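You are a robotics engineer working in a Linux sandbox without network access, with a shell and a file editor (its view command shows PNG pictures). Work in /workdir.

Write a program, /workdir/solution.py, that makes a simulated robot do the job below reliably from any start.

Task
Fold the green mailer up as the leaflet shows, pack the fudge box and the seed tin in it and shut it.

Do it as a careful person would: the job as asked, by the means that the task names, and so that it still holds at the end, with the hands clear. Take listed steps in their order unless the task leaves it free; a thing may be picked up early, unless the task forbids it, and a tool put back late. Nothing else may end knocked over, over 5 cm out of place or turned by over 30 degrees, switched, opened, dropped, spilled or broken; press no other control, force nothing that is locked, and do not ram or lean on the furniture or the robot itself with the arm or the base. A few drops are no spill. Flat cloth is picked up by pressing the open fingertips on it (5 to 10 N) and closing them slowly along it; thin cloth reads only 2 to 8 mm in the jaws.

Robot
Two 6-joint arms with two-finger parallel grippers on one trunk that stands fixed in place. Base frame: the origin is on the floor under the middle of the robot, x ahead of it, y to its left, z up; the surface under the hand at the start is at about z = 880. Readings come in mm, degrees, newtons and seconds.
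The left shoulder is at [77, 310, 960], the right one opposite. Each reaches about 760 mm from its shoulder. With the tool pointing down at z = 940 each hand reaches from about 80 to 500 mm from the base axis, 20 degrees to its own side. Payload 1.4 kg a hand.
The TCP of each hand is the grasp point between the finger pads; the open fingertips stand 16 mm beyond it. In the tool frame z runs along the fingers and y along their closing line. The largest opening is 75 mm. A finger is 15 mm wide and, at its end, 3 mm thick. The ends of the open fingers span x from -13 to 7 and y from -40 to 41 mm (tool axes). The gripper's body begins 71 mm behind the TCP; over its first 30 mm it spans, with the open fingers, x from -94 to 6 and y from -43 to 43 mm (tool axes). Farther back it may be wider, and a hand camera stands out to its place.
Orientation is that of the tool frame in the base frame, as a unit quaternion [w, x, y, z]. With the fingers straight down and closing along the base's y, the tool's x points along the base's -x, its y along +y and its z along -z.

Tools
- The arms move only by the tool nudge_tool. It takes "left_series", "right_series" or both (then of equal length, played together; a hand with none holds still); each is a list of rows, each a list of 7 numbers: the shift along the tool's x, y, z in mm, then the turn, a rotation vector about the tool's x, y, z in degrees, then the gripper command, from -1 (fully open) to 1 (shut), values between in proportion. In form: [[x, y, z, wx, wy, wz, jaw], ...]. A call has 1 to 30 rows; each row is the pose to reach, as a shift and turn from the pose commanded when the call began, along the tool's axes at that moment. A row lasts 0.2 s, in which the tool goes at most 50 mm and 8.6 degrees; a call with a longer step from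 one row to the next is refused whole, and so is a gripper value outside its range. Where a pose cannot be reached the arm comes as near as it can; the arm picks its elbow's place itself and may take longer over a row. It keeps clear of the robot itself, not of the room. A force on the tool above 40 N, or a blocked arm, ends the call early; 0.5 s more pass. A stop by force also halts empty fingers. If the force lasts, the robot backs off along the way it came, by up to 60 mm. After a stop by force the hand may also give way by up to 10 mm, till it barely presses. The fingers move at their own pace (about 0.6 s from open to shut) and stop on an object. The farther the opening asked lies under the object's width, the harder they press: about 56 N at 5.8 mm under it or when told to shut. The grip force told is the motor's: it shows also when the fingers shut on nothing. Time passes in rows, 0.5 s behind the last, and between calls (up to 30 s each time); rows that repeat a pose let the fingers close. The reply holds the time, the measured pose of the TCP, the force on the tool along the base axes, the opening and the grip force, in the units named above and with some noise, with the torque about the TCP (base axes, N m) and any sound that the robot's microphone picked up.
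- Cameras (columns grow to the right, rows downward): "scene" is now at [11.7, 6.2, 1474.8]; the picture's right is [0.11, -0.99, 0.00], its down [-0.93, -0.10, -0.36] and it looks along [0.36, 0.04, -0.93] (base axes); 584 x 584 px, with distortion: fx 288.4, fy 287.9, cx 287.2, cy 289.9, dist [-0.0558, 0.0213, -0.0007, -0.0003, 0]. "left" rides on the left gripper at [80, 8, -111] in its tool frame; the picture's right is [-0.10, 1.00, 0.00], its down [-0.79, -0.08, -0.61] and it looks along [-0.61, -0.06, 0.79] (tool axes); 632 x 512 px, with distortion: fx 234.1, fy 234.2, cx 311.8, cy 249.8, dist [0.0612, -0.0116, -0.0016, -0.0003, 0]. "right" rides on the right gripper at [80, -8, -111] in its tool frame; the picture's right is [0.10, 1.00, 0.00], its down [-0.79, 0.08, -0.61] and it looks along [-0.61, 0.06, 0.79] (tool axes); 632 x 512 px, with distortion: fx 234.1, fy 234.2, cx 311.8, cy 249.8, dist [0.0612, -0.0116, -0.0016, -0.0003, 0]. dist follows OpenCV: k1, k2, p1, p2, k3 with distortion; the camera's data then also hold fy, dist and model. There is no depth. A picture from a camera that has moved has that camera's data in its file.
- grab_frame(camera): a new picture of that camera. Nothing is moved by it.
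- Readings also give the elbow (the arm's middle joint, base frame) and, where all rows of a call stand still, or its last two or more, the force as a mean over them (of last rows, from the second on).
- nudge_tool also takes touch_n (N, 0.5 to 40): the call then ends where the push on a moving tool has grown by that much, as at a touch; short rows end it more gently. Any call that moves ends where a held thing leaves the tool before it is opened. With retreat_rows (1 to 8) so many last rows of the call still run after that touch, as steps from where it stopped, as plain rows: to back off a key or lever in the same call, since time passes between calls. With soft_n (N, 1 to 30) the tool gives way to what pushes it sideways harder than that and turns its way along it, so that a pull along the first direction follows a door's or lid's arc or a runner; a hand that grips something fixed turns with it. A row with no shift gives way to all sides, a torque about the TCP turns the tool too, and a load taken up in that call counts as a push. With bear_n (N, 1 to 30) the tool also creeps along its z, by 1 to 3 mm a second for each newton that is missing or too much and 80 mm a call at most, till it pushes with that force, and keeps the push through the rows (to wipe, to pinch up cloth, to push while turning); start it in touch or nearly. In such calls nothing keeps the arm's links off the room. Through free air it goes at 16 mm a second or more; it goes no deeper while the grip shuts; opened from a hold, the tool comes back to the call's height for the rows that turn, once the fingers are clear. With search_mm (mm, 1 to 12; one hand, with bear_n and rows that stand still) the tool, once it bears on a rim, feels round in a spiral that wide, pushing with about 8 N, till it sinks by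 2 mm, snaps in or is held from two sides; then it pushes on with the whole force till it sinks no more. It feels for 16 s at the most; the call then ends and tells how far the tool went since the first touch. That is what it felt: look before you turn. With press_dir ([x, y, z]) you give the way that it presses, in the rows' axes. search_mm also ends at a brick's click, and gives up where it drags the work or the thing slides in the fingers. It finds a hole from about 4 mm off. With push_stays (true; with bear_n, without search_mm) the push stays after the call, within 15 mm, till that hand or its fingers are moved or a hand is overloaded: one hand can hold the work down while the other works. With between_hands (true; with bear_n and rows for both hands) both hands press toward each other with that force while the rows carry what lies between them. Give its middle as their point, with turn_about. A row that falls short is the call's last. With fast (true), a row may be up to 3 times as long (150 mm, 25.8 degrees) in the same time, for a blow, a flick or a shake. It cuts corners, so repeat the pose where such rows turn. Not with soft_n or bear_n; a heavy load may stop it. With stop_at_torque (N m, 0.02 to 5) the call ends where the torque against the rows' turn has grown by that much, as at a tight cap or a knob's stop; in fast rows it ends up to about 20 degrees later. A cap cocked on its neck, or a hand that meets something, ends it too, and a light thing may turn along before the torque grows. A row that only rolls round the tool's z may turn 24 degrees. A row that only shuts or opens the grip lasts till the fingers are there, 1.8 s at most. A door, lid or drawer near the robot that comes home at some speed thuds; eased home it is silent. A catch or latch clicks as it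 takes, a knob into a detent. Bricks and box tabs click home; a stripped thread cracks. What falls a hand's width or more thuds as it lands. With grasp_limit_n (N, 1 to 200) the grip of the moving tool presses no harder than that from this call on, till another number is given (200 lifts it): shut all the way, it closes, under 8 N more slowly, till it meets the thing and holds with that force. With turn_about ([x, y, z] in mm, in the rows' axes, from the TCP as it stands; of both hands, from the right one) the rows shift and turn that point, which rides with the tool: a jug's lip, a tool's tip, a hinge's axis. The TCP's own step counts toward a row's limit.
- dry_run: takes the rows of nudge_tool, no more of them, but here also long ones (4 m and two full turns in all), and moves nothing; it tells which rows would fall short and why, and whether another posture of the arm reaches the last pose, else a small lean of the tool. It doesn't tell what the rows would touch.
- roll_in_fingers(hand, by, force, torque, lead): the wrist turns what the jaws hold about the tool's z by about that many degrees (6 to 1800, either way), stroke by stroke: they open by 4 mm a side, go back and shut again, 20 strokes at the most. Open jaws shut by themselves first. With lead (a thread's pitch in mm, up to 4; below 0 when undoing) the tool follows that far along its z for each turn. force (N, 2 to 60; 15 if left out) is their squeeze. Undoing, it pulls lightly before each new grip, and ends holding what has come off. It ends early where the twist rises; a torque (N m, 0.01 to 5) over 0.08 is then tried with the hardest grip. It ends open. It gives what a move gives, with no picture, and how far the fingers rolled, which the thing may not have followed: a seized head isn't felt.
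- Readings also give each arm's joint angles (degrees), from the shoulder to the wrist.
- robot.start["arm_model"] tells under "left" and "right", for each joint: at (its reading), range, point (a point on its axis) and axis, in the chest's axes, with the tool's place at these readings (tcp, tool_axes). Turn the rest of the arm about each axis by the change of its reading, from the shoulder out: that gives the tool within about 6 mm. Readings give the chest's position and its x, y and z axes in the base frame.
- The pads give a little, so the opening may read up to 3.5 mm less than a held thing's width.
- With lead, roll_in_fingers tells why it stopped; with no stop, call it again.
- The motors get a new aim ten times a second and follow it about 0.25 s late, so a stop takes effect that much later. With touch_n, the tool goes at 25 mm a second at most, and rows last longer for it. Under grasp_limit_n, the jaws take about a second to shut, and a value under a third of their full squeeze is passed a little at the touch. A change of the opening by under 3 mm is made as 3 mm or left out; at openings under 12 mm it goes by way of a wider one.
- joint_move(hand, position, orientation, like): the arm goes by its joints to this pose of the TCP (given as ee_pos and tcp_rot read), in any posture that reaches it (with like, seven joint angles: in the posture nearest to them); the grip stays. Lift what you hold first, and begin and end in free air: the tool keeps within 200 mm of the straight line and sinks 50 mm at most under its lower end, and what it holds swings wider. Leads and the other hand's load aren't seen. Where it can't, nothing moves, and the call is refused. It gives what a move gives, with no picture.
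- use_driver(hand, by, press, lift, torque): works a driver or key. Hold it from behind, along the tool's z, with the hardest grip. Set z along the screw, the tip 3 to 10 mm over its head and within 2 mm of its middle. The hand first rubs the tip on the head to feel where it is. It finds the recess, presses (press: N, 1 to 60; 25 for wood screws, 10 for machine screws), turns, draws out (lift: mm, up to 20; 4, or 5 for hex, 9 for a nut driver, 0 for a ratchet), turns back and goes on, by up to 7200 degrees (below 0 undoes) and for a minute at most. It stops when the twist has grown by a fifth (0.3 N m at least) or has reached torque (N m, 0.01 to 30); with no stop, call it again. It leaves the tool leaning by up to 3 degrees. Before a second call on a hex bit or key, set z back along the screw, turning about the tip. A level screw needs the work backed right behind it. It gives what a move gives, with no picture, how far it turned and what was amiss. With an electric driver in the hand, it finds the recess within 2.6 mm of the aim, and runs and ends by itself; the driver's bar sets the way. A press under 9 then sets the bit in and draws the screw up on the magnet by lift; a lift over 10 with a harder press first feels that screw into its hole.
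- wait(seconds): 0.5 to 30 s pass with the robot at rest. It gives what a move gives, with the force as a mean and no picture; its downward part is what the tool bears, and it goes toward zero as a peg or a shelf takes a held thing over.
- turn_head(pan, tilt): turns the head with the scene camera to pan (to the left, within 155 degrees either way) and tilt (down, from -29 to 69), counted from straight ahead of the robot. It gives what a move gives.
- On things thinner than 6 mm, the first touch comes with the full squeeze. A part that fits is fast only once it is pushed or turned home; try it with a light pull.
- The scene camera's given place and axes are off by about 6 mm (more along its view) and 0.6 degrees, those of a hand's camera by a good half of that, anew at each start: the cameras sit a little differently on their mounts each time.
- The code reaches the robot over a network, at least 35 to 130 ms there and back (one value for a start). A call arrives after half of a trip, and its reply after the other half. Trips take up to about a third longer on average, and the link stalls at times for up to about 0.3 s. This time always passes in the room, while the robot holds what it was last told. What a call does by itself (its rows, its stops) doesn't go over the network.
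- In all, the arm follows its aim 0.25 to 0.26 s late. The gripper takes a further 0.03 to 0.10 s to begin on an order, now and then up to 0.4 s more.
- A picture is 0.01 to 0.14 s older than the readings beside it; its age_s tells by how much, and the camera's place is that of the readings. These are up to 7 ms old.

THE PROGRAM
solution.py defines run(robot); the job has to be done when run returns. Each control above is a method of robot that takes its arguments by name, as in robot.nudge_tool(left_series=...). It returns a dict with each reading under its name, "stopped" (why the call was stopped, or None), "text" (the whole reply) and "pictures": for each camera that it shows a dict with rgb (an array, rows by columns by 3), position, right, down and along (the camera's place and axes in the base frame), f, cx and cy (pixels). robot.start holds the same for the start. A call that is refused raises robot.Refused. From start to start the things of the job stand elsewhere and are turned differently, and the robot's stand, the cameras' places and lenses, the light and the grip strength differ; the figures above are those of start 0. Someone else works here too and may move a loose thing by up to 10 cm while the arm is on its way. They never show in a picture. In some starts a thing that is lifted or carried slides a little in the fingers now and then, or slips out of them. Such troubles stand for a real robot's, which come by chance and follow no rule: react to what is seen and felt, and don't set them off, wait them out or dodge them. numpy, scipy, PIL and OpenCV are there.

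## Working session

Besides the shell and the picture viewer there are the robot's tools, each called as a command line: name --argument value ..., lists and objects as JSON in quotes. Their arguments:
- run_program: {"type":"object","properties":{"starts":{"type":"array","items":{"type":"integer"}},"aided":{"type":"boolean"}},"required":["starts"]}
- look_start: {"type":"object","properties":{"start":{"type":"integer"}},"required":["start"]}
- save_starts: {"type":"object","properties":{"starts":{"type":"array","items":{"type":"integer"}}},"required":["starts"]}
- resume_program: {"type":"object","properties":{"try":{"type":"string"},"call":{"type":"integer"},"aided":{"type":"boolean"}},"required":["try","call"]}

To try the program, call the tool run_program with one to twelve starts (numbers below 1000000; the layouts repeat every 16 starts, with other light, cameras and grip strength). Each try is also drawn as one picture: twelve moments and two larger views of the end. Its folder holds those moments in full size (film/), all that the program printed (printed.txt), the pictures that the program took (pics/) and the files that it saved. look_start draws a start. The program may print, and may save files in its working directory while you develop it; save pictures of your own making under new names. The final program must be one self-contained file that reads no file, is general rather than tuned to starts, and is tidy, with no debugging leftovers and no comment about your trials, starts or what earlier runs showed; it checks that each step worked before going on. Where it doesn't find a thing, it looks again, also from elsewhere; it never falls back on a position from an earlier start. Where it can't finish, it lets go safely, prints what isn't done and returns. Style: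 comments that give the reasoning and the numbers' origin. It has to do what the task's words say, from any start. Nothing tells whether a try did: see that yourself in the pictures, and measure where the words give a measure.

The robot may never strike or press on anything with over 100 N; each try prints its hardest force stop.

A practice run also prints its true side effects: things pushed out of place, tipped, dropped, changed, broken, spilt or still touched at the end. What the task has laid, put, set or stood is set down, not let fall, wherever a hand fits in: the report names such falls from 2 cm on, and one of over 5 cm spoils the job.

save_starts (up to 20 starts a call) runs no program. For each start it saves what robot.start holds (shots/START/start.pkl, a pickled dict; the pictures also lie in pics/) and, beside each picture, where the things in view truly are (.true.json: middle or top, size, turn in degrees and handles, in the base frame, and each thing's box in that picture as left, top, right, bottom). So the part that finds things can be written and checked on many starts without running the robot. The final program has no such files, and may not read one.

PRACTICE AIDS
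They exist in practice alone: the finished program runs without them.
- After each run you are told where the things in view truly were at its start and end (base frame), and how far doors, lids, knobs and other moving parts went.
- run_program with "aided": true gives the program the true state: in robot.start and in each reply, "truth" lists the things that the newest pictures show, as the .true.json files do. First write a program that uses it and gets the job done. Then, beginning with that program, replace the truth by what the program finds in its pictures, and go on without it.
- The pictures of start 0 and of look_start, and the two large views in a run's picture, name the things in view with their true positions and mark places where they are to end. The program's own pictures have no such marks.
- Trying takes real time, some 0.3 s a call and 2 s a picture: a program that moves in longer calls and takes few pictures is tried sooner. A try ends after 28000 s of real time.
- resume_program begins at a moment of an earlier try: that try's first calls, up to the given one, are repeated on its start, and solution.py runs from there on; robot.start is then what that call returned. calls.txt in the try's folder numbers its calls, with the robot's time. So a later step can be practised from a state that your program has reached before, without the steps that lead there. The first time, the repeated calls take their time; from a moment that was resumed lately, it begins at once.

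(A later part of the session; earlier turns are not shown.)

```bash
cd /workdir; cat src/c_mailer.py src/e_motion.py
```

```text
# ------------------------------------------------------------------------------------ mailer

CARD = 2.9  # thickness


class Panel:
    """One stiff piece of the blank: the crease that joins it to its parent, and its outline."""

    def __init__(self, parent, hinge, axis, outline):
        self.parent, self.hinge, self.axis = parent, np.array([*hinge, CARD / 2]), axis
        corners = np.array(outline, np.float32)
        if cv2.contourArea(corners, oriented=True) < 0:
            corners = corners[::-1].copy()
        rim, along = [], []
        for a, b in zip(corners, np.roll(corners, -1, axis=0)):
            length = np.linalg.norm(b - a)
            count = int(length / 6) + 1
            rim += [a + (b - a) * (k + 0.5) / count for k in range(count)]
            along += [(b - a) / length] * count
        (u0, v0), (u1, v1) = corners.min(0), corners.max(0)
        grid = [p for p in product(np.arange(u0 + 4, u1, 9), np.arange(v0 + 4, v1, 9))
                if cv2.pointPolygonTest(corners, (float(p[0]), float(p[1])), False) > 0]
        self.corners, self.rim, self.cloud = (
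            np.insert(np.array(p, float), 2, CARD / 2, axis=1) for p in (corners, rim, rim + grid))
        self.along = np.insert(np.array(along, float), 2, 0, axis=1)


def die_cut():
    """The panels as they lie flat, measured in hand-camera pictures. Parents come first."""
    def whole(half):
        return half + [(-u, v) for u, v in half[::-1]]

    notch = [(4, -120.8), (9, -124.8), (11, -131)]
    panels = {
        'base': Panel(None, (0, 0), U, whole([(108.4, -66.5), (108.4, 66.5)])),
        'front': Panel('base', (0, -66.5), -U, whole(notch + [(105, -131), (105, -66.5)])),
        'back': Panel('base', (0, 66.5), U, whole([(105, 66.5), (105, 131.5)])),
        'lid': Panel('back', (0, 131.5), U, whole([(97.3, 131.5), (97.3, 261.5)])),
        'flap': Panel('lid', (0, 261.5), U,
                      whole([(91.7, 261.5), (91.7, 301), (86, 315), (71, 322)]))}
    for side, sign in (('left', -1), ('right', 1)):
        for name, parent, outline in (
                ('front ear', 'front',
                 [(105, -129.3), (143, -126.3), (167, -112.7), (167, -69.7), (105, -69.7)]),
                ('back ear', 'back',
                 [(105, 69.7), (167, 69.7), (167, 113), (143, 126.7), (105, 129.6)]),
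                ('outer wall', 'base',
                 [(108.4, -67.6), (173.4, -67.6), (173.4, 67.6), (108.4, 67.6)]),
                ('wall top', side + ' outer wall',
                 [(173.4, -63.3), (180, -63.3), (180, 63.3), (173.4, 63.3)]),
                ('inner wall', side + ' wall top',
                 [(180, -63), (243.2, -60.4), (243.2, 60.4), (180, 63)]),
                ('wing', 'lid', [(97.3, 135.3), (112, 139.7), (125.2, 149.7), (136, 162.5),
                                 (152.5, 189.5), (152.5, 236.7), (97.3, 255.6)])):
            panels[f'{side} {name}'] = Panel(parent, (sign * outline[0][0], 0), -sign * V,
                                             [(sign * u, v) for u, v in outline])
    return panels


PANELS = die_cut()


def folded(name, folds):
    """The motion that takes a panel from the flat blank to where these fold angles put it."""
    panel = PANELS[name]
    if panel.parent is None:
        return np.eye(4)
    return folded(panel.parent, folds) @ about(panel.hinge, panel.axis, folds.get(name, 0))


class Box(NamedTuple):
    """The mailer's pose on the table and the angle of each crease (0: flat)."""
    pose: np.ndarray
    folds: dict

    def frames(self):
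        frames = {None: self.pose}
        for name, panel in PANELS.items():
            frames[name] = frames[panel.parent] @ about(panel.hinge, panel.axis,
                                                        self.folds.get(name, 0))
        return [frames[name] for name in PANELS]

    def cloud(self):
        return np.vstack([apply(F, p.cloud) for F, p in zip(self.frames(), PANELS.values())])

    def bent(self, folds):
        return Box(self.pose, {**self.folds, **folds})

    def slid(self, du, dv, angle):
        return Box(self.pose @ level(du, dv, 0, angle), self.folds)

    def aim(self, arm, tip, axes, gap=0, force=(0, 0, 0)):
        """An aim from the point between the fingertips, the tool's axes and a force in the box
        frame. They are written for the right hand and mirrored for the left one."""
        mirror = np.array([-arm.side, 1, 1])
        axes = mirror[:, None] * axes * [1, -arm.side, 1]
        return Aim(self.pose @ pose(axes, mirror * tip - TIP * axes[:, 2]), gap,
                   self.pose[:3, :3] @ (mirror * force))


# ------------------------------------------------------------------------------------ motion

def plan_route(arm, first, last, room):
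    """Rows of joint angles from first to last that keep the hand's balls 28 mm from everything,
    or less near the two ends. room gives each ball's clearance for rows of angles."""
    lever = np.array([7, 7, 6, 5, 3.5, 2.5])  # mm that a degree of each joint moves the hand
    at_first, at_last = room(np.array([first, last]))

    def trace(via, step):
        corners = np.vstack([first, via, last])
        way = np.cumsum(np.r_[0, np.linalg.norm(np.diff(corners, axis=0) * lever, axis=1) + 1e-6])
        along = np.linspace(0, way[-1], int(way[-1] / step) + 3)
        return np.column_stack([np.interp(along, way, q) for q in corners.T]), along

    def judge(via):
        angles, along = trace(via, 22)
        gain = 0.2 * along[:, None]
        wanted = np.minimum(28, np.minimum(at_first + gain, at_last + gain[::-1]))
        short = np.maximum(wanted - room(angles), 0).max(1)
        return along[-1] + 2 * (short**2).sum(), short.max(), via

    # Three corners are shaken at random: now as detours of the tool, now as small changes.
    rng = np.random.default_rng(0)
    ends = arm.chain([first, last])[0]
    cost, short, via = judge(first + np.outer([.2, .5, .8], last - first))
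    for k in range(1200):
        if short < 4 and (k == 0 or k > 330):
            break
        if k % 400 < 120:
            shares = np.sort(rng.choice([0, .25, .5, .75, 1], 3))
            detours = rng.uniform([-130, -60, 0], [40, 60, 150]) * rng.random((3, 1))
            trial = [arm.solve(shift(d) @ between(*ends, s))[0] for s, d in zip(shares, detours)]
        else:
            corners = np.vstack([first, via, last])
            straighter = ((corners[:-2] + corners[2:]) / 2 - via) * rng.random(6)
            shake = rng.normal(size=6) * rng.choice([12, 35, 90]) / lever
            trial = via + (shake if k % 2 else straighter) * rng.choice([0, .5, 1], size=(3, 1))
        cost, short, via = min((cost, short, via), judge(np.clip(trial, arm.LOW + 4, arm.HIGH - 4)),
                               key=lambda verdict: verdict[0])
    if short > 18:
        raise Trouble(f'there is no free way for the {arm.name} hand')
    return trace(via, 4)[0]


class Body:
    """The robot: moves its two arms round the mailer and takes its pictures."""

    def __init__(self, robot):
        self.robot, self.reply = robot, robot.start
        self.left, self.right = self.arms = [Arm(name, robot.start) for name in ('left', 'right')]
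        self.scene_error = np.eye(4)
        # Until it is found, only the height counts: that of an ordinary table.
        self.box = Box(level(400, 150, 740, -90), {})

    def other(self, arm):
        return self.right if arm is self.left else self.left

    def width(self, arm):
        return self.reply[arm.name + '_width']

    def picture(self, camera):
        return View(self.robot.grab_frame(camera=camera)['pictures'][camera])

    def view(self, arm=None):
        """A picture of an arm's camera or of the scene camera, from where that truly is."""
        view = self.picture(arm.name if arm else 'scene')
        view.pose = arm.true_camera(view.pose) if arm else view.pose @ self.scene_error
        return view

    def ease(self, stance):
        """The least room that the aims of a stance (by arm) leave: degrees to a joint's limit, or
        mm to the robot itself, or from the table to all of the hand behind the fingers."""
        rooms, balls = [], {arm: (np.zeros((1, 3)), 0) for arm in self.arms}
        for arm, aim in stance.items():
            angles, margin = arm.angles_for(aim)
            (centres,), radii = arm.balls(angles, aim.gap)
            balls[arm] = centres, radii
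            rooms += [margin, (centres[:, 2] - radii)[8:].min() - self.box.pose[2, 3]]
        return min(rooms + [self_clearance(*balls[arm], balls[self.other(arm)]).min()
                            for arm in stance])

    def choose(self, options, stances):
        """The first option whose stances leave ample room, or else the one that leaves most."""
        best, most = None, -5  # the balls are about 5 mm bigger than the hand
        for option in options:
            room = np.inf
            for stance in stances(option):
                room = min(room, self.ease(stance))
                if room <= most:
                    break
            else:
                best, most = option, room
                if most > 10:
                    break
        if best is None:
            raise Trouble('it is out of reach')
        return best

    def play(self, rows, **options):
        """Send rows of aims (by arm); the shorter series holds its last aim."""
        count = max(map(len, rows.values()))
        rows = {arm: aims + aims[-1:] * (count - len(aims)) for arm, aims in rows.items()}
        commands = {arm: [arm.command_for(aim) for aim in aims] for arm, aims in rows.items()}
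        for first in range(0, count, 30):
            part = range(first, min(first + 30, count))
            self.reply = self.robot.nudge_tool(**options, **{
                arm.name + '_series': [[*to_six(inv(arm.command) @ commands[arm][k]).tolist(),
                                        float(1 - 2 * rows[arm][k].gap / OPEN)] for k in part]
                for arm in rows})
            for arm in rows:
                arm.aim, arm.command = rows[arm][part[-1]], commands[arm][part[-1]]
            if self.reply['stopped'] or 'out of reach' in self.reply['text']:
                # The robot now counts its rows from where the hands have got to.
                for arm in rows:
                    arm.command, arm.adrift = arm.read(self.reply), True
                    arm.aim = Aim(arm.true_pose(arm.command), arm.aim.gap)
                # Jaws that slide along a panel look to the robot as if they had lost it.
                slid = re.search(r'row (\d+) .*held thing left', self.reply['text'])
                if not slid:
                    raise Trouble(self.reply['stopped'] or 'a hand fell short of its aim')
                done = first + int(slid[1]) - 1
                return self.move({arm: aims[done:] for arm, aims in rows.items()}, **options)

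    def move(self, ways, step=20, swing=7, hold=0, **options):
        """Take each arm straight through its aims, by at most step mm and swing degrees in a row
        (0.2 s), and stay for hold rows. An aim's opening is asked for all the way to it."""
        rows = {arm: [] for arm in ways}
        for arm, aims in ways.items():
            for last, aim in zip([arm.aim] + aims, aims):
                span = apart(arm.command_for(last), arm.command_for(aim))
                count = int((span / [step, swing]).max()) + 1
                rows[arm] += [Aim(between(last.pose, aim.pose, share), aim.gap,
                                  last.force + share * (aim.force - last.force))
                              for share in np.arange(1, count + 1) / count]
        count = max(map(len, rows.values())) + hold
        self.play({arm: aims + aims[-1:] * (count - len(aims)) for arm, aims in rows.items()},
                  **options)

    def travel(self, arm, goal, load=()):
        """Take a hand through free air to a goal. load: balls that cover what it carries."""
        cloud = cKDTree(self.box.cloud()[::3])
        other = self.other(arm)
        (others,), other_radii = other.balls(other.solve(other.aim.pose)[0], other.aim.gap)
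        gap = max(self.width(arm), goal.gap)

        def room(angles):
            centres, radii = arm.balls(angles, gap, load)
            # Besides the mailer: the goods on the table (30 mm high), and the room to the right
            # of the table and behind the work, where the counter and the leaflet stand.
            to_things = np.min([cloud.query(centres, distance_upper_bound=90)[0],
                                centres[..., 2] - self.box.pose[2, 3] - 30,
                                to_block(centres, [-999, -999, 0], [999, -470, 960]),
                                to_block(centres, [680, -999, 0], [999, 999, 1000])], axis=0)
            to_self = self_clearance(centres, radii, (others[::2], other_radii[::2]))
            return np.minimum(to_things - radii, to_self + 13)

        arm.command_for(goal)  # raises if it is out of reach
        poses = arm.chain(plan_route(arm, arm.solve(arm.aim.pose)[0], arm.solve(goal.pose)[0],
                                     room))[0]
        # Fast rows of up to 70 mm and 17 degrees, with a soft start and end.
        way = np.cumsum([0] + [(apart(*pair) / [70, 17]).max() for pair in zip(poses, poses[1:])])
        time = np.linspace(0, 1, int(way[-1] * 1.25) + 3)[1:-1]
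        stations = way[-1] * (0.55 * time + 0.45 * (1 - np.cos(np.pi * time)) / 2)
        rows = [Aim(poses[k], goal.gap) for k in np.searchsorted(way, stations)]
        self.play({arm: rows + [goal] * 2}, fast=True)
        if arm.adrift:
            # Only this call takes a pose outright, so it brings the two commands together again.
            x, y, z, w = Rotation.from_matrix(arm.command[:3, :3]).as_quat().tolist()
            self.reply = self.robot.joint_move(
                hand=arm.name, position=arm.command[:3, 3].tolist(), orientation=[w, x, y, z],
                like=self.reply[arm.name + '_joint angles'])
            arm.adrift = False

    def release(self, arm, gap=38):
        """Stop pressing, open the jaws and draw the hand back along its fingers."""
        loose = Aim(arm.aim.pose, max(gap, arm.aim.gap))
        back, up = self.choose([(60, 5), (45, 25), (20, 50), (0, 5)],
                               lambda way: [{arm: loose.withdrawn(*way)}])
        self.move({arm: [loose] * 3 + [loose.withdrawn(back, up)]}, step=25, grasp_limit_n=200)
```

```bash
cd /workdir; cat src/f_job.py
```

```text
# --------------------------------------------------------------------------------------- job

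class Packer(Body):
    """The job. Every step begins and ends with both hands free."""

    def __init__(self, robot):
        super().__init__(robot)
        self.seen = {}  # the folds as last seen; self.box has them as they should be by now
        self.table = None
        self.packed = set()

    # ----------------------------------------------------------------------- looking and checking

    def aim(self, *arguments, **options):
        return self.box.aim(*arguments, **options)

    def fold(self, name):
        return self.box.folds.get(name, 0)

    def expect(self, folds):
        self.box = self.box.bent(folds)

    def look(self):
        views = [self.view()] + [self.view(arm) for arm in self.arms]
        expected = {name: self.fold(name) for name in PANELS
                    if self.fold(name) != self.seen.get(name, 0)}
        self.box = track(views, Box(self.box.pose, self.seen), expected)
        self.seen = self.box.folds

    def approach(self, arm, stand_off):
        """Travel to an aim near the mailer (given as a function, since the mailer may be moved
        meanwhile) and look, until the hand stands where it should."""
        for _ in range(3):
            aim = stand_off()
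            self.travel(arm, aim)
            self.look()
            if apart(aim.pose, stand_off().pose)[0] < 15:
                return
        raise Trouble('the mailer does not lie still')

    def park(self, arm):
        """Out of the scene camera's way, beside the table's middle."""
        spot = [300, 480, 970] if arm is self.left else [270, -380, 980]
        self.travel(arm, Aim(pose(turn(V, 180), spot), OPEN))

    def watch(self, arm):
        """Beside the mailer, where the hand's camera sees the walls and the lid edge-on."""
        site = Box(level(*self.box.pose[:3, 3], -90), {})
        aims = [site.aim(arm, (215, v, 160), leaning(68, backward, 0), OPEN)
                for v, backward in ((0, 0), (-50, 40), (40, -30), (-100, 55))]
        self.travel(arm, self.choose(aims, lambda aim: [{arm: aim}]))

    def step(self, what, action, done):
        """Do an action, stand back and look, and repeat it if it has not worked."""
        for _ in range(3):
            if done():
                return
            try:
                action()
            except (Trouble, self.robot.Refused) as trouble:
                print(f'{what}: {trouble}')
                for arm in self.arms:
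                    self.release(arm)
            for arm in self.arms:
                self.watch(arm)
            self.look()
        if not done():
            raise Trouble('it did not work in three goes')

    # ------------------------------------------------------------------------------- getting ready

    def find_blank(self):
        """The flat blank by the scene camera as it is read, turning the head if need be."""
        for pan in (None, 10, 50, -30):
            if pan is not None:
                self.robot.turn_head(pan=pan, tilt=65)
            view = self.picture('scene')
            rough = search_box(view, self.box, 400, np.arange(-180, 180, 5), cell=8)[1]
            score, blank = search_box(view, rough, 20, np.arange(-4, 5), cell=3)
            if score > 0.6:
                return view, blank
        raise Trouble('the mailer is not to be seen')

    def viewpoints(self, arm):
        """Five postures like those of the work, as unlike each other as can be, from which the
        hand's camera sees a good part of the blank past the fingers."""
        rng = np.random.default_rng(0)
        site, cloud = Box(level(*self.box.pose[:3, 3], -90), {}), self.box.cloud()
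        aims = []
        for _ in range(400):
            aim = site.aim(arm, rng.uniform([-40, -90, 75], [200, 90, 150]),
                           leaning(*rng.uniform([0, -15, -200], [60, 40, 20])), OPEN)
            x, y, z = apply(inv(aim.pose @ arm.mount), cloud).T
            visible = (np.abs(x) < 1.25 * z) & (y > -z) & (y < 0.4 * np.abs(x) - 0.1 * z)
            if visible.mean() > 0.45 and self.ease({arm: aim}) > 20:
                aims.append(aim)
        if len(aims) < 5:
            raise Trouble(f'the mailer lies out of reach of the {arm.name} hand')
        angles = np.array([arm.solve(aim.pose)[0] for aim in aims])
        angles /= angles.std(0)
        chosen = [np.linalg.norm(angles - angles.mean(0), axis=1).argmin()]
        while len(chosen) < 5:
            chosen.append(np.linalg.norm(angles[:, None] - angles[chosen], axis=2).min(1).argmax())
        return [aims[k] for k in sorted(chosen, key=lambda k: angles[k, 5])]

    def get_ready(self):
        """Calibrate arms and cameras on the flat blank, which must lie still meanwhile."""
        for arm in self.arms:
            self.park(arm)
        _, blank = self.find_blank()
        for _ in range(3):
            self.box, shots = blank, {arm: [] for arm in self.arms}
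            for arm in self.arms:
                for aim in self.viewpoints(arm):
                    self.travel(arm, aim)
                    shots[arm].append(self.picture(arm.name))
                self.park(arm)
            scene, blank = self.find_blank()
            if (apart(blank.pose, self.box.pose) < [6, 2.5]).all():
                break
        else:
            raise Trouble('the mailer does not lie still')
        self.box = calibrate(shots, blank)
        for arm in self.arms:
            arm.aim = Aim(arm.true_pose(arm.command), OPEN)
        read = scene.pose
        fit_box([scene], self.box, (0, 0, 0), {}, (6, 0.6), (14, 10, 6, 4, 3, 3))
        self.scene_error = inv(read) @ scene.pose
        self.table = Table(scene, self.box)

    # ---------------------------------------------------------------------------- moving the mailer

    def pinch(self, arm, grip):
        """Close the open jaws on card; empty they would read 0, on one layer they read 2."""
        self.move({arm: [grip.opened(arm.aim.gap), grip.opened(0)]}, step=25, hold=2)
        if self.width(arm) < 0.8:
            raise Trouble(f'the {arm.name} hand has missed the card')

    def free_site(self, x, y):
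        """The place nearest to x, y, with the lid pointing away from the robot, to which the
        mailer can be slid without meeting anything or leaving the table."""
        cloud = Box(np.eye(4), self.box.folds).cloud()
        handle = shift([75, -68, 0])  # where it is held

        def room(site, share):
            at = between(self.box.pose @ handle, site @ handle, share) @ inv(handle)
            return self.table.room(apply(at, cloud))

        now = min(room(self.box.pose, 0) - 2, 4)
        changes = product(range(-50, 51, 10), range(-40, 141, 10), range(-20, 21, 5))
        for dx, dy, angle in sorted(changes, key=lambda d: np.linalg.norm(np.multiply(d, (1.5, 1, 4)))):
            site = level(x + dx, y + dy, self.box.pose[2, 3], angle - 90)
            if room(site, 1) > 9 and min(room(site, s) for s in np.arange(0.1, 1, 0.1)) >= now:
                return site
        raise Trouble('there is no room on the table')

    def hold_front(self, arm, site=None, reach=75):
        """Pinch the front wall reach mm from its middle, slide the mailer to the site if one is
        given, and hold it down. Returns the aim of that grip."""
        def grip(box, option):
            return box.aim(arm, (option[0], -68, 30), leaning(option[1], 3, option[2]))

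        boxes = [self.box] if site is None else [self.box, Box(site, {})]
        option = self.choose(product((reach, 35), (28, 40, 15), (180, 0)),
                             lambda option: [{arm: grip(box, option)} for box in boxes])
        self.approach(arm, lambda: grip(self.box, option).withdrawn(66).opened(40))
        self.pinch(arm, grip(self.box, option))
        if site is not None:
            self.box = Box(site, self.box.folds)
            self.move({arm: [grip(self.box, option).moved(shift(2 * Z))]}, step=16, swing=5)
        self.move({arm: [grip(self.box, option).pressing(-6 * Z)]})
        return grip(self.box, option)

    def tilted(self, arm, grip, roll, pitch):
        """A grip turned so that it rolls the mailer over the base's edge on this hand's side.
        The weight hangs behind a grip on the front wall; pitch bends that wall to bear it."""
        motion = about([-108 * arm.side, 0, 0], V, -roll * arm.side) @ about([0, -66.5, 1.5], U, pitch)
        return grip.moved(shift(Z) @ self.box.pose @ motion @ inv(self.box.pose))

    def push(self, arm, name, folds, point, axes, force=0):
        """The aim of shut fingers behind a point of a panel, with the creases at these angles."""
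        frame = folded(name, {**self.box.folds, **folds})
        return self.aim(arm, apply(frame, (*point, CARD / 2 - 7)), axes, 0, force * frame[:3, 2])

    def press_base(self, arm, u, v, axes, force=24):
        """Shut fingers on the base, which then holds some 10 N sideways by friction."""
        return self.aim(arm, (u, v, CARD + 2), axes, 0, -force * Z)

    # ---------------------------------------------------------------------------- front and back

    def raise_front(self):
        """No finger gets under flat card. So one pad is pressed against the wall's cut edge, which
        it lifts by friction; from 50 degrees on the edge slides up the pad and the tip is behind it."""
        def on_arc(arm, u, lean, azimuth, angle, force=7.5, off=0, drop=0):
            radius = np.interp(angle, [40, 80], [64.5, 53])
            gap = np.interp(angle, [70, 110], [OPEN, 22])
            pad = apply(folded('front', {'front': angle}), (u, -66.5 - radius, 0))
            # The finger's corner is lower than its middle; 6 degrees of pitch lift the other one.
            tip = pad + [0, gap / 2 - off, gap / 2 * sind(6) + 6 * sind(lean) - drop]
            toward = [0, sind(max(angle, 90)), cosd(max(angle, 90))]
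            return self.aim(arm, tip, turn(U, 6) @ leaning(lean, 0, azimuth), gap,
                            force * np.array(toward))

        def stances(option):
            (arm, *how), (u, v, *axes) = option
            holder = self.press_base(self.other(arm), u, v, leaning(*axes))
            return [{arm: on_arc(arm, *how, angle, force), self.other(arm): holder}
                    for angle, force in ((150, 7.5), (0, 0), (60, 7.5), (100, 7.5))]

        folders = [(arm, u, lean, azimuth) for lean, u in ((15, 45), (28, 60), (28, 85), (42, 85))
                   for arm in (self.right, self.left) for azimuth in (180, 0)]
        holders = [(20, 40, 45, -15, 180), (30, 40, 45, -15, 0), (30, 40, 45, 0, -60)]
        how, (u, v, *axes) = self.choose(product(folders, holders), stances)
        arm, holder = how[0], self.other(how[0])
        self.approach(holder, lambda: self.press_base(holder, u, v, leaning(*axes)).withdrawn(0, 45))
        press = self.press_base(holder, u, v, leaning(*axes))
        self.move({holder: [press.withdrawn(0, 3), press]})
        start = self.fold('front')
        self.approach(arm, lambda: on_arc(*how, start, 0, off=9, drop=-45))
        self.expect({'front': 85})
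        self.move({arm: [on_arc(*how, start, 0, off=8, drop=-8), on_arc(*how, start, 0, off=6, drop=5)]},
                  step=15)
        self.move({arm: [on_arc(*how, start, force, drop=3) for force in (2, 7.5)]}, step=7, hold=1)
        self.move({arm: [on_arc(*how, angle, drop=1) for angle in np.arange(start + 3, 62, 5)]}, step=8)
        self.move({arm: [on_arc(*how, angle) for angle in np.linspace(max(start, 60), 155, 12)[1:]]},
                  step=14, hold=20)
        self.move({arm: [on_arc(*how, angle, 0) for angle in (140, 120, 100, 85, 70)]
                   + [on_arc(*how, 70, 0, drop=-40)], holder: [press]}, step=25)
        self.move({holder: [press.withdrawn(0, 50)]})

    def raise_back(self):
        """The right hand tips the mailer so that a left finger gets under the lid's wing. That
        finger swings lid and back wall over, while the right hand holds the base down."""
        left, right = self.left, self.right
        under, behind = turn(V, 52) @ leaning(0, 12, -90), leaning(55, 15, -45)

        def on_arc(angle, force=1.5, lid=None):
            # The lid's own crease gives by about a tenth of the wall's angle.
            share = min(angle / 40, 1)
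            axes = between(pose(under, Z), pose(behind, Z), share)[:3, :3]
            return self.push(left, 'lid', {'back': angle, 'lid': angle / 10 if lid is None else lid},
                             (128 - 28 * share, 210), axes, force)

        start = self.fold('back')
        if start < 20:
            grip = self.hold_front(right, self.free_site(355, 130))
            self.approach(left, lambda: self.aim(left, (185, 213, 45), under))
            self.move({left: [self.aim(left, (178, 213, 6), under)],
                       right: [self.tilted(right, grip, 9, 10)]}, step=30, hold=1)
            self.move({left: [self.aim(left, (128, 213, 6), under)]})
            self.move({left: [on_arc(10, 0)], right: [grip]}, hold=1)
            self.release(right)
            start = 10
        else:
            self.approach(left, lambda: on_arc(self.fold('back') - 15, 0, 0).withdrawn(80))
            self.move({left: [on_arc(start - 15, 0, 0)]})
        press = self.press_base(right, 45, -32, leaning(40, 10, -75))
        self.travel(right, press.withdrawn(85))
        self.move({right: [press.withdrawn(5), press]}, step=25)
        self.expect({'back': 68, 'lid': 3, 'left wing': 20})
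        self.move({left: [on_arc(angle) for angle in np.linspace(start, 125, 11)[1:]]}, step=30, hold=20)
        self.move({left: [on_arc(angle, 0, 4) for angle in (110, 90, 70, 52)]
                   + [on_arc(52, 0, 4).withdrawn(90)]}, step=30)
        self.move({right: [press.withdrawn(85)]}, step=25)

    # ------------------------------------------------------------------------------ ears and sides

    def ears_in(self, arm):
        return min(self.fold(f'{arm.name} {wall} ear') for wall in ('back', 'front')) > 62

    def fold_ears(self, arm):
        """Sweep the two ears on this hand's side in to 165 degrees, which leaves about 85."""
        # The mailer lies nearer the left arm, so the wrists need different postures.
        postures = {self.left: [(30, 22, -15), (35, 0, -15)],
                    self.right: [(45, 25, 150), (40, 0, 195)]}[arm]
        back_axes, front_axes = (leaning(*posture) for posture in postures)
        self.approach(arm, lambda: self.aim(arm, (215, 30, 65), back_axes))
        for wall, sign, axes in (('back', 1, back_axes), ('front', -1, front_axes)):
            def behind(angle, force=0, radius=50):
                name = f'right {wall} ear'
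                return self.push(arm, name, {name: angle}, (105 + radius, 86 * sign), axes, force)

            self.expect({f'{arm.name} {wall} ear': 82})
            self.move({arm: [behind(-18, radius=88), behind(-18)]
< truncated lines 285-301 >
... plane. The
        gripper's body points toward the lid, so it is tilted away from it."""
        return self.aim(arm, (u, -20, z), turn(V, lean) @ leaning(0, 18, -90), gap,
                        (force[0], 0, force[1]))

    def astride_side(self, arm, inner, outer, force):
        """The same, given by the places (u, z) of the two fingertips."""
        du, dz = np.subtract(outer, inner)
        return self.at_side(arm, *np.add(inner, outer) / 2, np.degrees(np.arctan2(-dz, du)),
                            np.hypot(du, dz), force)

    def raise_side(self, arm, grip, roll, pitch, height):
        """The other hand tips the mailer by its grip; a finger goes under the side at this height
        and stands it up, and the jaws take it between them."""
        holder = self.other(arm)
        self.approach(arm, lambda: self.at_side(arm, 268, height + 35, 52))
        self.move({arm: [self.at_side(arm, 265, height, 52)],
                   holder: [self.tilted(holder, grip, roll, pitch)]}, step=30, hold=1)
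        self.move({arm: [self.at_side(arm, 222, height, 52)]})
        arc = [self.at_side(arm, 108.4 + 112 * cosd(angle) + 4 * sind(angle),
                            1.5 + 112 * sind(angle) - 4 * cosd(angle), 52 - max(angle - 70, 0) / 4,
                            force=(-sind(angle), cosd(angle)))
               for angle in (12 + height / 3, 28, 42, 56, 70, 85, 98)]
        self.expect({f'{arm.name} outer wall': 90, f'{arm.name} wall top': 28,
                     f'{arm.name} inner wall': 15})
        self.move({arm: arc, holder: [self.tilted(holder, grip, 0, pitch).pressing(-8 * Z)]}, step=30)
        self.move({arm: [self.astride_side(arm, (73, 100), (118, 56), (-1.5, -1))],
                   holder: [self.tilted(holder, grip, 0, -0.4 * pitch).pressing(-5 * Z)]}, step=12)

    def roll_over(self, arm):
        """The outer finger backs the wall, the inner one rolls its top over the ears. Squeezed at
        its foot, the inner wall's tabs click into the slots of the base."""
        self.expect({f'{arm.name} {name}': angle for name, angle in (
            ('front ear', 90), ('back ear', 90), ('wall top', 81), ('inner wall', 99))})
        self.expect({'front': 89.5, 'back': 89.5})
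        self.move({arm: [self.astride_side(arm, (58, 76), (111, 43), (0, -2)),
                         self.astride_side(arm, (55, 58), (111, 33), (0, -2))]}, step=16)
        self.move({arm: [self.astride_side(arm, (57, 38), (111, 22), (0, -1)),
                         self.astride_side(arm, (72, 17), (111, 13), (0, 0))]}, step=16)
        for u in (102, 103, 104):
            self.move({arm: [self.at_side(arm, u - 3, 10, -2, 30)]}, step=16, hold=1)
            self.move({arm: [self.at_side(arm, u, 10, 0)]}, hold=3)
            # Outer wall, ear and inner wall lie within 9.5 mm once the tabs are over their slots.
            if self.width(arm) < 12:
                break
        self.move({arm: [self.at_side(arm, 105, 11, 0)] * 2
                   + [self.at_side(arm, 105, 9, 0, force=(0, -11))]}, step=6, hold=1, grasp_limit_n=7)
        self.move({arm: [self.at_side(arm, 105, 8, 0, 30), self.at_side(arm, 105, 25, 0, 30)]},
                  step=10, hold=1, grasp_limit_n=200)

    def side_locked(self, arm):
        angles = [self.fold(f'{arm.name} {name}') for name in ('outer wall', 'wall top', 'inner wall')]
        return angles[0] > 82 and sum(angles) > 255

    def lock_right_side(self):
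        """The back wall still leans out and holds its ear too high for the side to roll over it.
        So the left hand pulls it upright by the other ear."""
        left, right = self.left, self.right

        def on_ear(wall):
            frame = folded('right back ear', {'back': wall, 'right back ear': self.fold('left back ear')})
            return self.aim(left, apply(frame, (149, 110.5, CARD / 2)),
                            frame[:3, :3] @ turn(Z, -38) @ turn(U, 90))

        self.raise_side(right, self.hold_front(left), 11.5, 10, 30)
        self.release(left)
        self.approach(left, lambda: on_ear(self.fold('back')).withdrawn(55).opened(35))
        self.pinch(left, on_ear(self.fold('back')))
        self.move({left: [on_ear(90), on_ear(91).pressing(-6 * Z)]}, step=8, swing=5, hold=1)
        self.expect({'back': 90})
        self.look()
        self.roll_over(right)
        self.release(right)
        self.release(left, 35)

    def hold_right_side(self):
        right = self.right
        self.approach(right, lambda: self.at_side(right, 105, 25, 0, 40).withdrawn(65))
        grip = self.at_side(right, 105, 25, 0)
        self.pinch(right, grip)
        self.move({right: [grip.pressing(-6 * Z)]})
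        return grip

    def lock_left_side(self):
        grip = self.hold_right_side()
        if not self.ears_in(self.left):
            self.fold_ears(self.left)
        self.raise_side(self.left, grip, 8, 0, 6)
        self.look()
        self.roll_over(self.left)
        self.release(self.left)
        # Packing and shutting need the mailer midway between the arms.
        self.watch(self.left)
        site = self.free_site(385, 55)
        grip = grip.moved(site @ inv(self.box.pose))
        self.box = Box(site, self.box.folds)
        self.move({self.right: [grip.moved(shift(3 * Z)), grip]}, step=15, swing=5, hold=1)
        self.release(self.right)

    # -------------------------------------------------------------------------------------- goods

    def find(self, name):
        """Look for a good with the scene camera: with the arms aside, and with the head turned."""
        near = level(430, -50, self.box.pose[2, 3] + BOARD + GOODS[name][2] / 2, 0)
        for pan in (None, None, -30, 10):
            good = find_good(self.view(), name, near, 380)
            if good is not None:
                return good
            for arm in self.arms:
                self.park(arm)
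            if pan is not None:
                self.robot.turn_head(pan=pan, tilt=65)
        raise Trouble(f'the {name} is not to be seen')

    def pack(self, name, u):
        """Take a good by its long sides and set it down u mm to the right of the base's middle."""
        arm, axes = self.right, leaning(0, 28, -90)  # leaning away from the open lid

        def grip():
            foot = good @ shift(-GOODS[name][2] / 2 * Z)
            aims = [Box(foot @ level(0, 0, 0, angle), {}).aim(arm, (0, 0, 5), axes, OPEN)
                    for angle in (90, -90)]
            return max(aims, key=lambda aim: self.ease({arm: aim}))

        def place():
            return self.aim(arm, (u, 2, CARD + 5), axes)

        def check_grip():
            if self.width(arm) < GOODS[name][1] - 7:
                raise Trouble(f'the {name} is not in the hand')

        self.park(arm)
        good = self.find(name)
        for _ in range(4):
            self.travel(arm, grip().withdrawn(55, 30))
            before, good = good, find_good(self.view(arm), name, good, 120)
            if good is None:
                good = self.find(name)
            elif apart(before, good)[0] < 15:
                break
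        else:
            raise Trouble(f'the {name} does not lie still')
        self.move({arm: [grip().withdrawn(0, 30), grip()]}, step=25, hold=1)
        # 9 N carry it safely and leave the light carton whole.
        self.move({arm: [arm.aim.opened(0)]}, grasp_limit_n=9)
        check_grip()
        self.move({arm: [arm.aim.withdrawn(0, 65)]}, step=25)
        load = [(x, 0, 12 - x / 2, 32) for x in (-30, 0, 30)]
        self.travel(arm, place().withdrawn(0, 80), load)
        check_grip()
        self.look()
        self.move({arm: [place().withdrawn(0, 75), place().withdrawn(0, 15), place()]}, hold=1)
        self.move({arm: [place().opened(63)] * 2}, grasp_limit_n=200)
        self.move({arm: [place().opened(63).withdrawn(20, 55)]}, step=30)

    def is_packed(self, name):
        """Whether the scene camera shows the good on the base, clear of walls and wings."""
        near = self.box.pose @ shift((CARD + GOODS[name][2] / 2) * Z)
        good = find_good(self.view(), name, near, 60)
        if good is None:
            return False
        corners = GOODS[name] * [(.5, .5, 0), (-.5, .5, 0), (-.5, -.5, 0), (.5, -.5, 0)]
        return bool((np.abs(apply(inv(near) @ good, corners)[:, :2]) < [88, 72]).all())

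    # ---------------------------------------------------------------------------------------- lid

    def on_panel(self, name, folds, u, v, inside=0):
        """A point of the blank, inside mm off the middle of the card, with these folds changed."""
        return apply(folded(name, {**self.box.folds, **folds}), (u, v, CARD / 2 + inside))

    def on_flap(self, angle=None):
        """The left hand's grip on the tuck flap, when that is bent to the angle."""
        folds = {'flap': self.fold('flap') if angle is None else angle}
        axes = turn(U, self.fold('back') + self.fold('lid') + folds['flap'] - 90) @ leaning(50, 0, 0)
        return self.aim(self.left, self.on_panel('flap', folds, 60, 286.5), axes)

    def take_flap(self):
        self.approach(self.left, lambda: self.on_flap().withdrawn(60).opened(50))
        self.pinch(self.left, self.on_flap())

    def fold_wing(self, arm):
        """The open jaws come from behind the wing and slide over the lid's edge, which wedges the
        wing in; shut, they press it flat against the lid. It springs back to about 100 degrees."""
        def fork(u, inside, gap=62):
            axes = turn(U, self.fold('back') + self.fold('lid') - 90) @ leaning(*posture)
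            return self.aim(arm, self.on_panel('lid', {}, u, 193.5, inside), axes, gap)

        posture = (75, 0, 180) if arm is self.right else (55, 0, 0)
        self.approach(arm, lambda: fork(180, -48))
        self.expect({arm.name + ' wing': 170})
        self.move({arm: [fork(140, -48), fork(130, -10), fork(100, 8)]}, step=18)
        self.move({arm: [fork(68, 8)]}, step=12)
        self.move({arm: [fork(68, 2, 0)]}, hold=3)
        return [fork(68, 2)] * 3 + [fork(110, 8), fork(160, 0)]

    def fold_lid_edges(self):
        left, right = self.left, self.right
        self.take_flap()
        right_off = self.fold_wing(right)
        self.release(left)
        left_off = self.fold_wing(left)
        self.move({left: [left.aim]}, hold=15)
        self.expect({'left wing': 100})
        self.move({left: left_off}, step=16)
        self.take_flap()
        angles = np.arange(self.fold('flap'), 116, 8)
        self.move({left: [self.on_flap(angle) for angle in angles]}, hold=5)
        self.move({left: [self.on_flap(angle) for angle in (100, 85, 72, 63)]})
        self.expect({'flap': 63, 'right wing': 100})
        self.release(left)
        self.move({right: right_off}, step=16)

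    def lid_edges_in(self):
        return min(self.fold('left wing'), self.fold('right wing')) > 86 and self.fold('flap') > 48

    def shut(self):
        """The flap has to be bent past square to get in behind the front wall. So the left hand
        presses the lid half down, takes the corner of lid and flap between its jaws and squeezes
        it while it guides the flap in; a right finger keeps the mailer from sliding away."""
        left, right = self.left, self.right
        flap = self.fold('flap')

        def jaws(pitch):
            return turn(U, pitch) @ leaning(27, 0, 180)

        def one_finger(point, side, pitch, gap, force):
            tip = point + side * gap / 2 * np.array([0, cosd(pitch), sind(pitch)])
            return self.aim(left, tip, jaws(pitch), gap, force)

        def on_corner(lid, off, force=(0, 0, 0)):
            point = self.on_panel('flap', {'lid': lid, 'flap': flap}, 0, 275.5, -1.5) + off * Z
            return one_finger(point, 1, 15 - lid / 4, 68, force)

        def astride(lid, flap, force=0):
            back = self.on_panel('lid', {'lid': lid}, 0, 221.5, -1.5)
            front = self.on_panel('flap', {'lid': lid, 'flap': flap}, 0, 301.5, -1.5)
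            return self.aim(left, (back + front) / 2, jaws(lid + flap / 2 - 90),
                            np.linalg.norm(back - front), force * V)

        def on_lid(lid, pitch, force=0, off=0):
            point = self.on_panel('lid', {'lid': lid}, 0, 221.5, -1.5 - off)
            return one_finger(point, -1, pitch, 50, -force * Z)

        def backstop(force=0, off=0):
            return self.aim(right, (25, 71 + off, 42), leaning(50, -15, -80), 0, -force * V)

        self.approach(left, lambda: on_corner(self.fold('lid'), 25))
        start = self.fold('lid')
        self.move({left: [on_corner(start, 2, (0, -1, -5))]
                   + [on_corner(lid, 0, (0, -1.5, lid / 10 - 8)) for lid in (8, 16, 25, 37, 50)
                      if lid > start] + [astride(56, flap)]}, step=12)
        self.expect({'lid': 52, 'flap': 72})
        self.approach(right, lambda: backstop(off=24).withdrawn(45))
        self.move({right: [backstop(off=13), backstop()]})
        for way, force in ([(52, 85)], 2), ([(55, 97), (57, 109)], 4), ([(66, 109)], 4), ([(73, 108)], 3):
            self.move({left: [astride(*angles, force) for angles in way], right: [backstop(force)]},
                      step=12, hold=1)
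        self.expect({'lid': 90, 'flap': 90})
        self.move({left: [on_lid(74, 25), on_lid(77, 10), on_lid(84, 0), on_lid(90, -8, 3),
                          on_lid(91, -8, 10)]}, step=8, hold=6)
        self.move({left: [on_lid(90, -8, off=off) for off in (0, 8, 25, 60)],
                   right: [backstop(off=20), backstop(off=24).withdrawn(45)]}, step=12)

    def steps(self):
        """What is to be done, how, and what shows that it is done."""
        return [
            ('raise the front wall', self.raise_front, lambda: self.fold('front') > 80),
            ('raise the back wall', self.raise_back, lambda: self.fold('back') > 57),
            ('fold the left ears in', self.fold_left_ears, lambda: self.ears_in(self.left)),
            ('fold the right ears in', self.fold_right_ears, lambda: self.ears_in(self.right)),
            ('lock the right side', self.lock_right_side, lambda: self.side_locked(self.right)),
            ('lock the left side', self.lock_left_side, lambda: self.side_locked(self.left)),
            ('pack the fudge box', lambda: self.pack('fudge box', -34),
             lambda: self.is_packed('fudge box')),
            ('pack the seed tin', lambda: self.pack('seed tin', 38),
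             lambda: self.is_packed('seed tin')),
            ('fold wings and flap in', self.fold_lid_edges, self.lid_edges_in),
            ('shut the lid', self.shut, lambda: self.fold('lid') > 86 and self.fold('flap') > 80)]


def run(robot):
    packer = Packer(robot)
    steps = packer.steps()
    try:
        packer.get_ready()
        while steps:
            packer.step(*steps[0])
            steps.pop(0)
    except (Trouble, robot.Refused) as trouble:
        print(f'Stopped: {trouble}. Not done: {"; ".join(step[0] for step in steps)}.')
```

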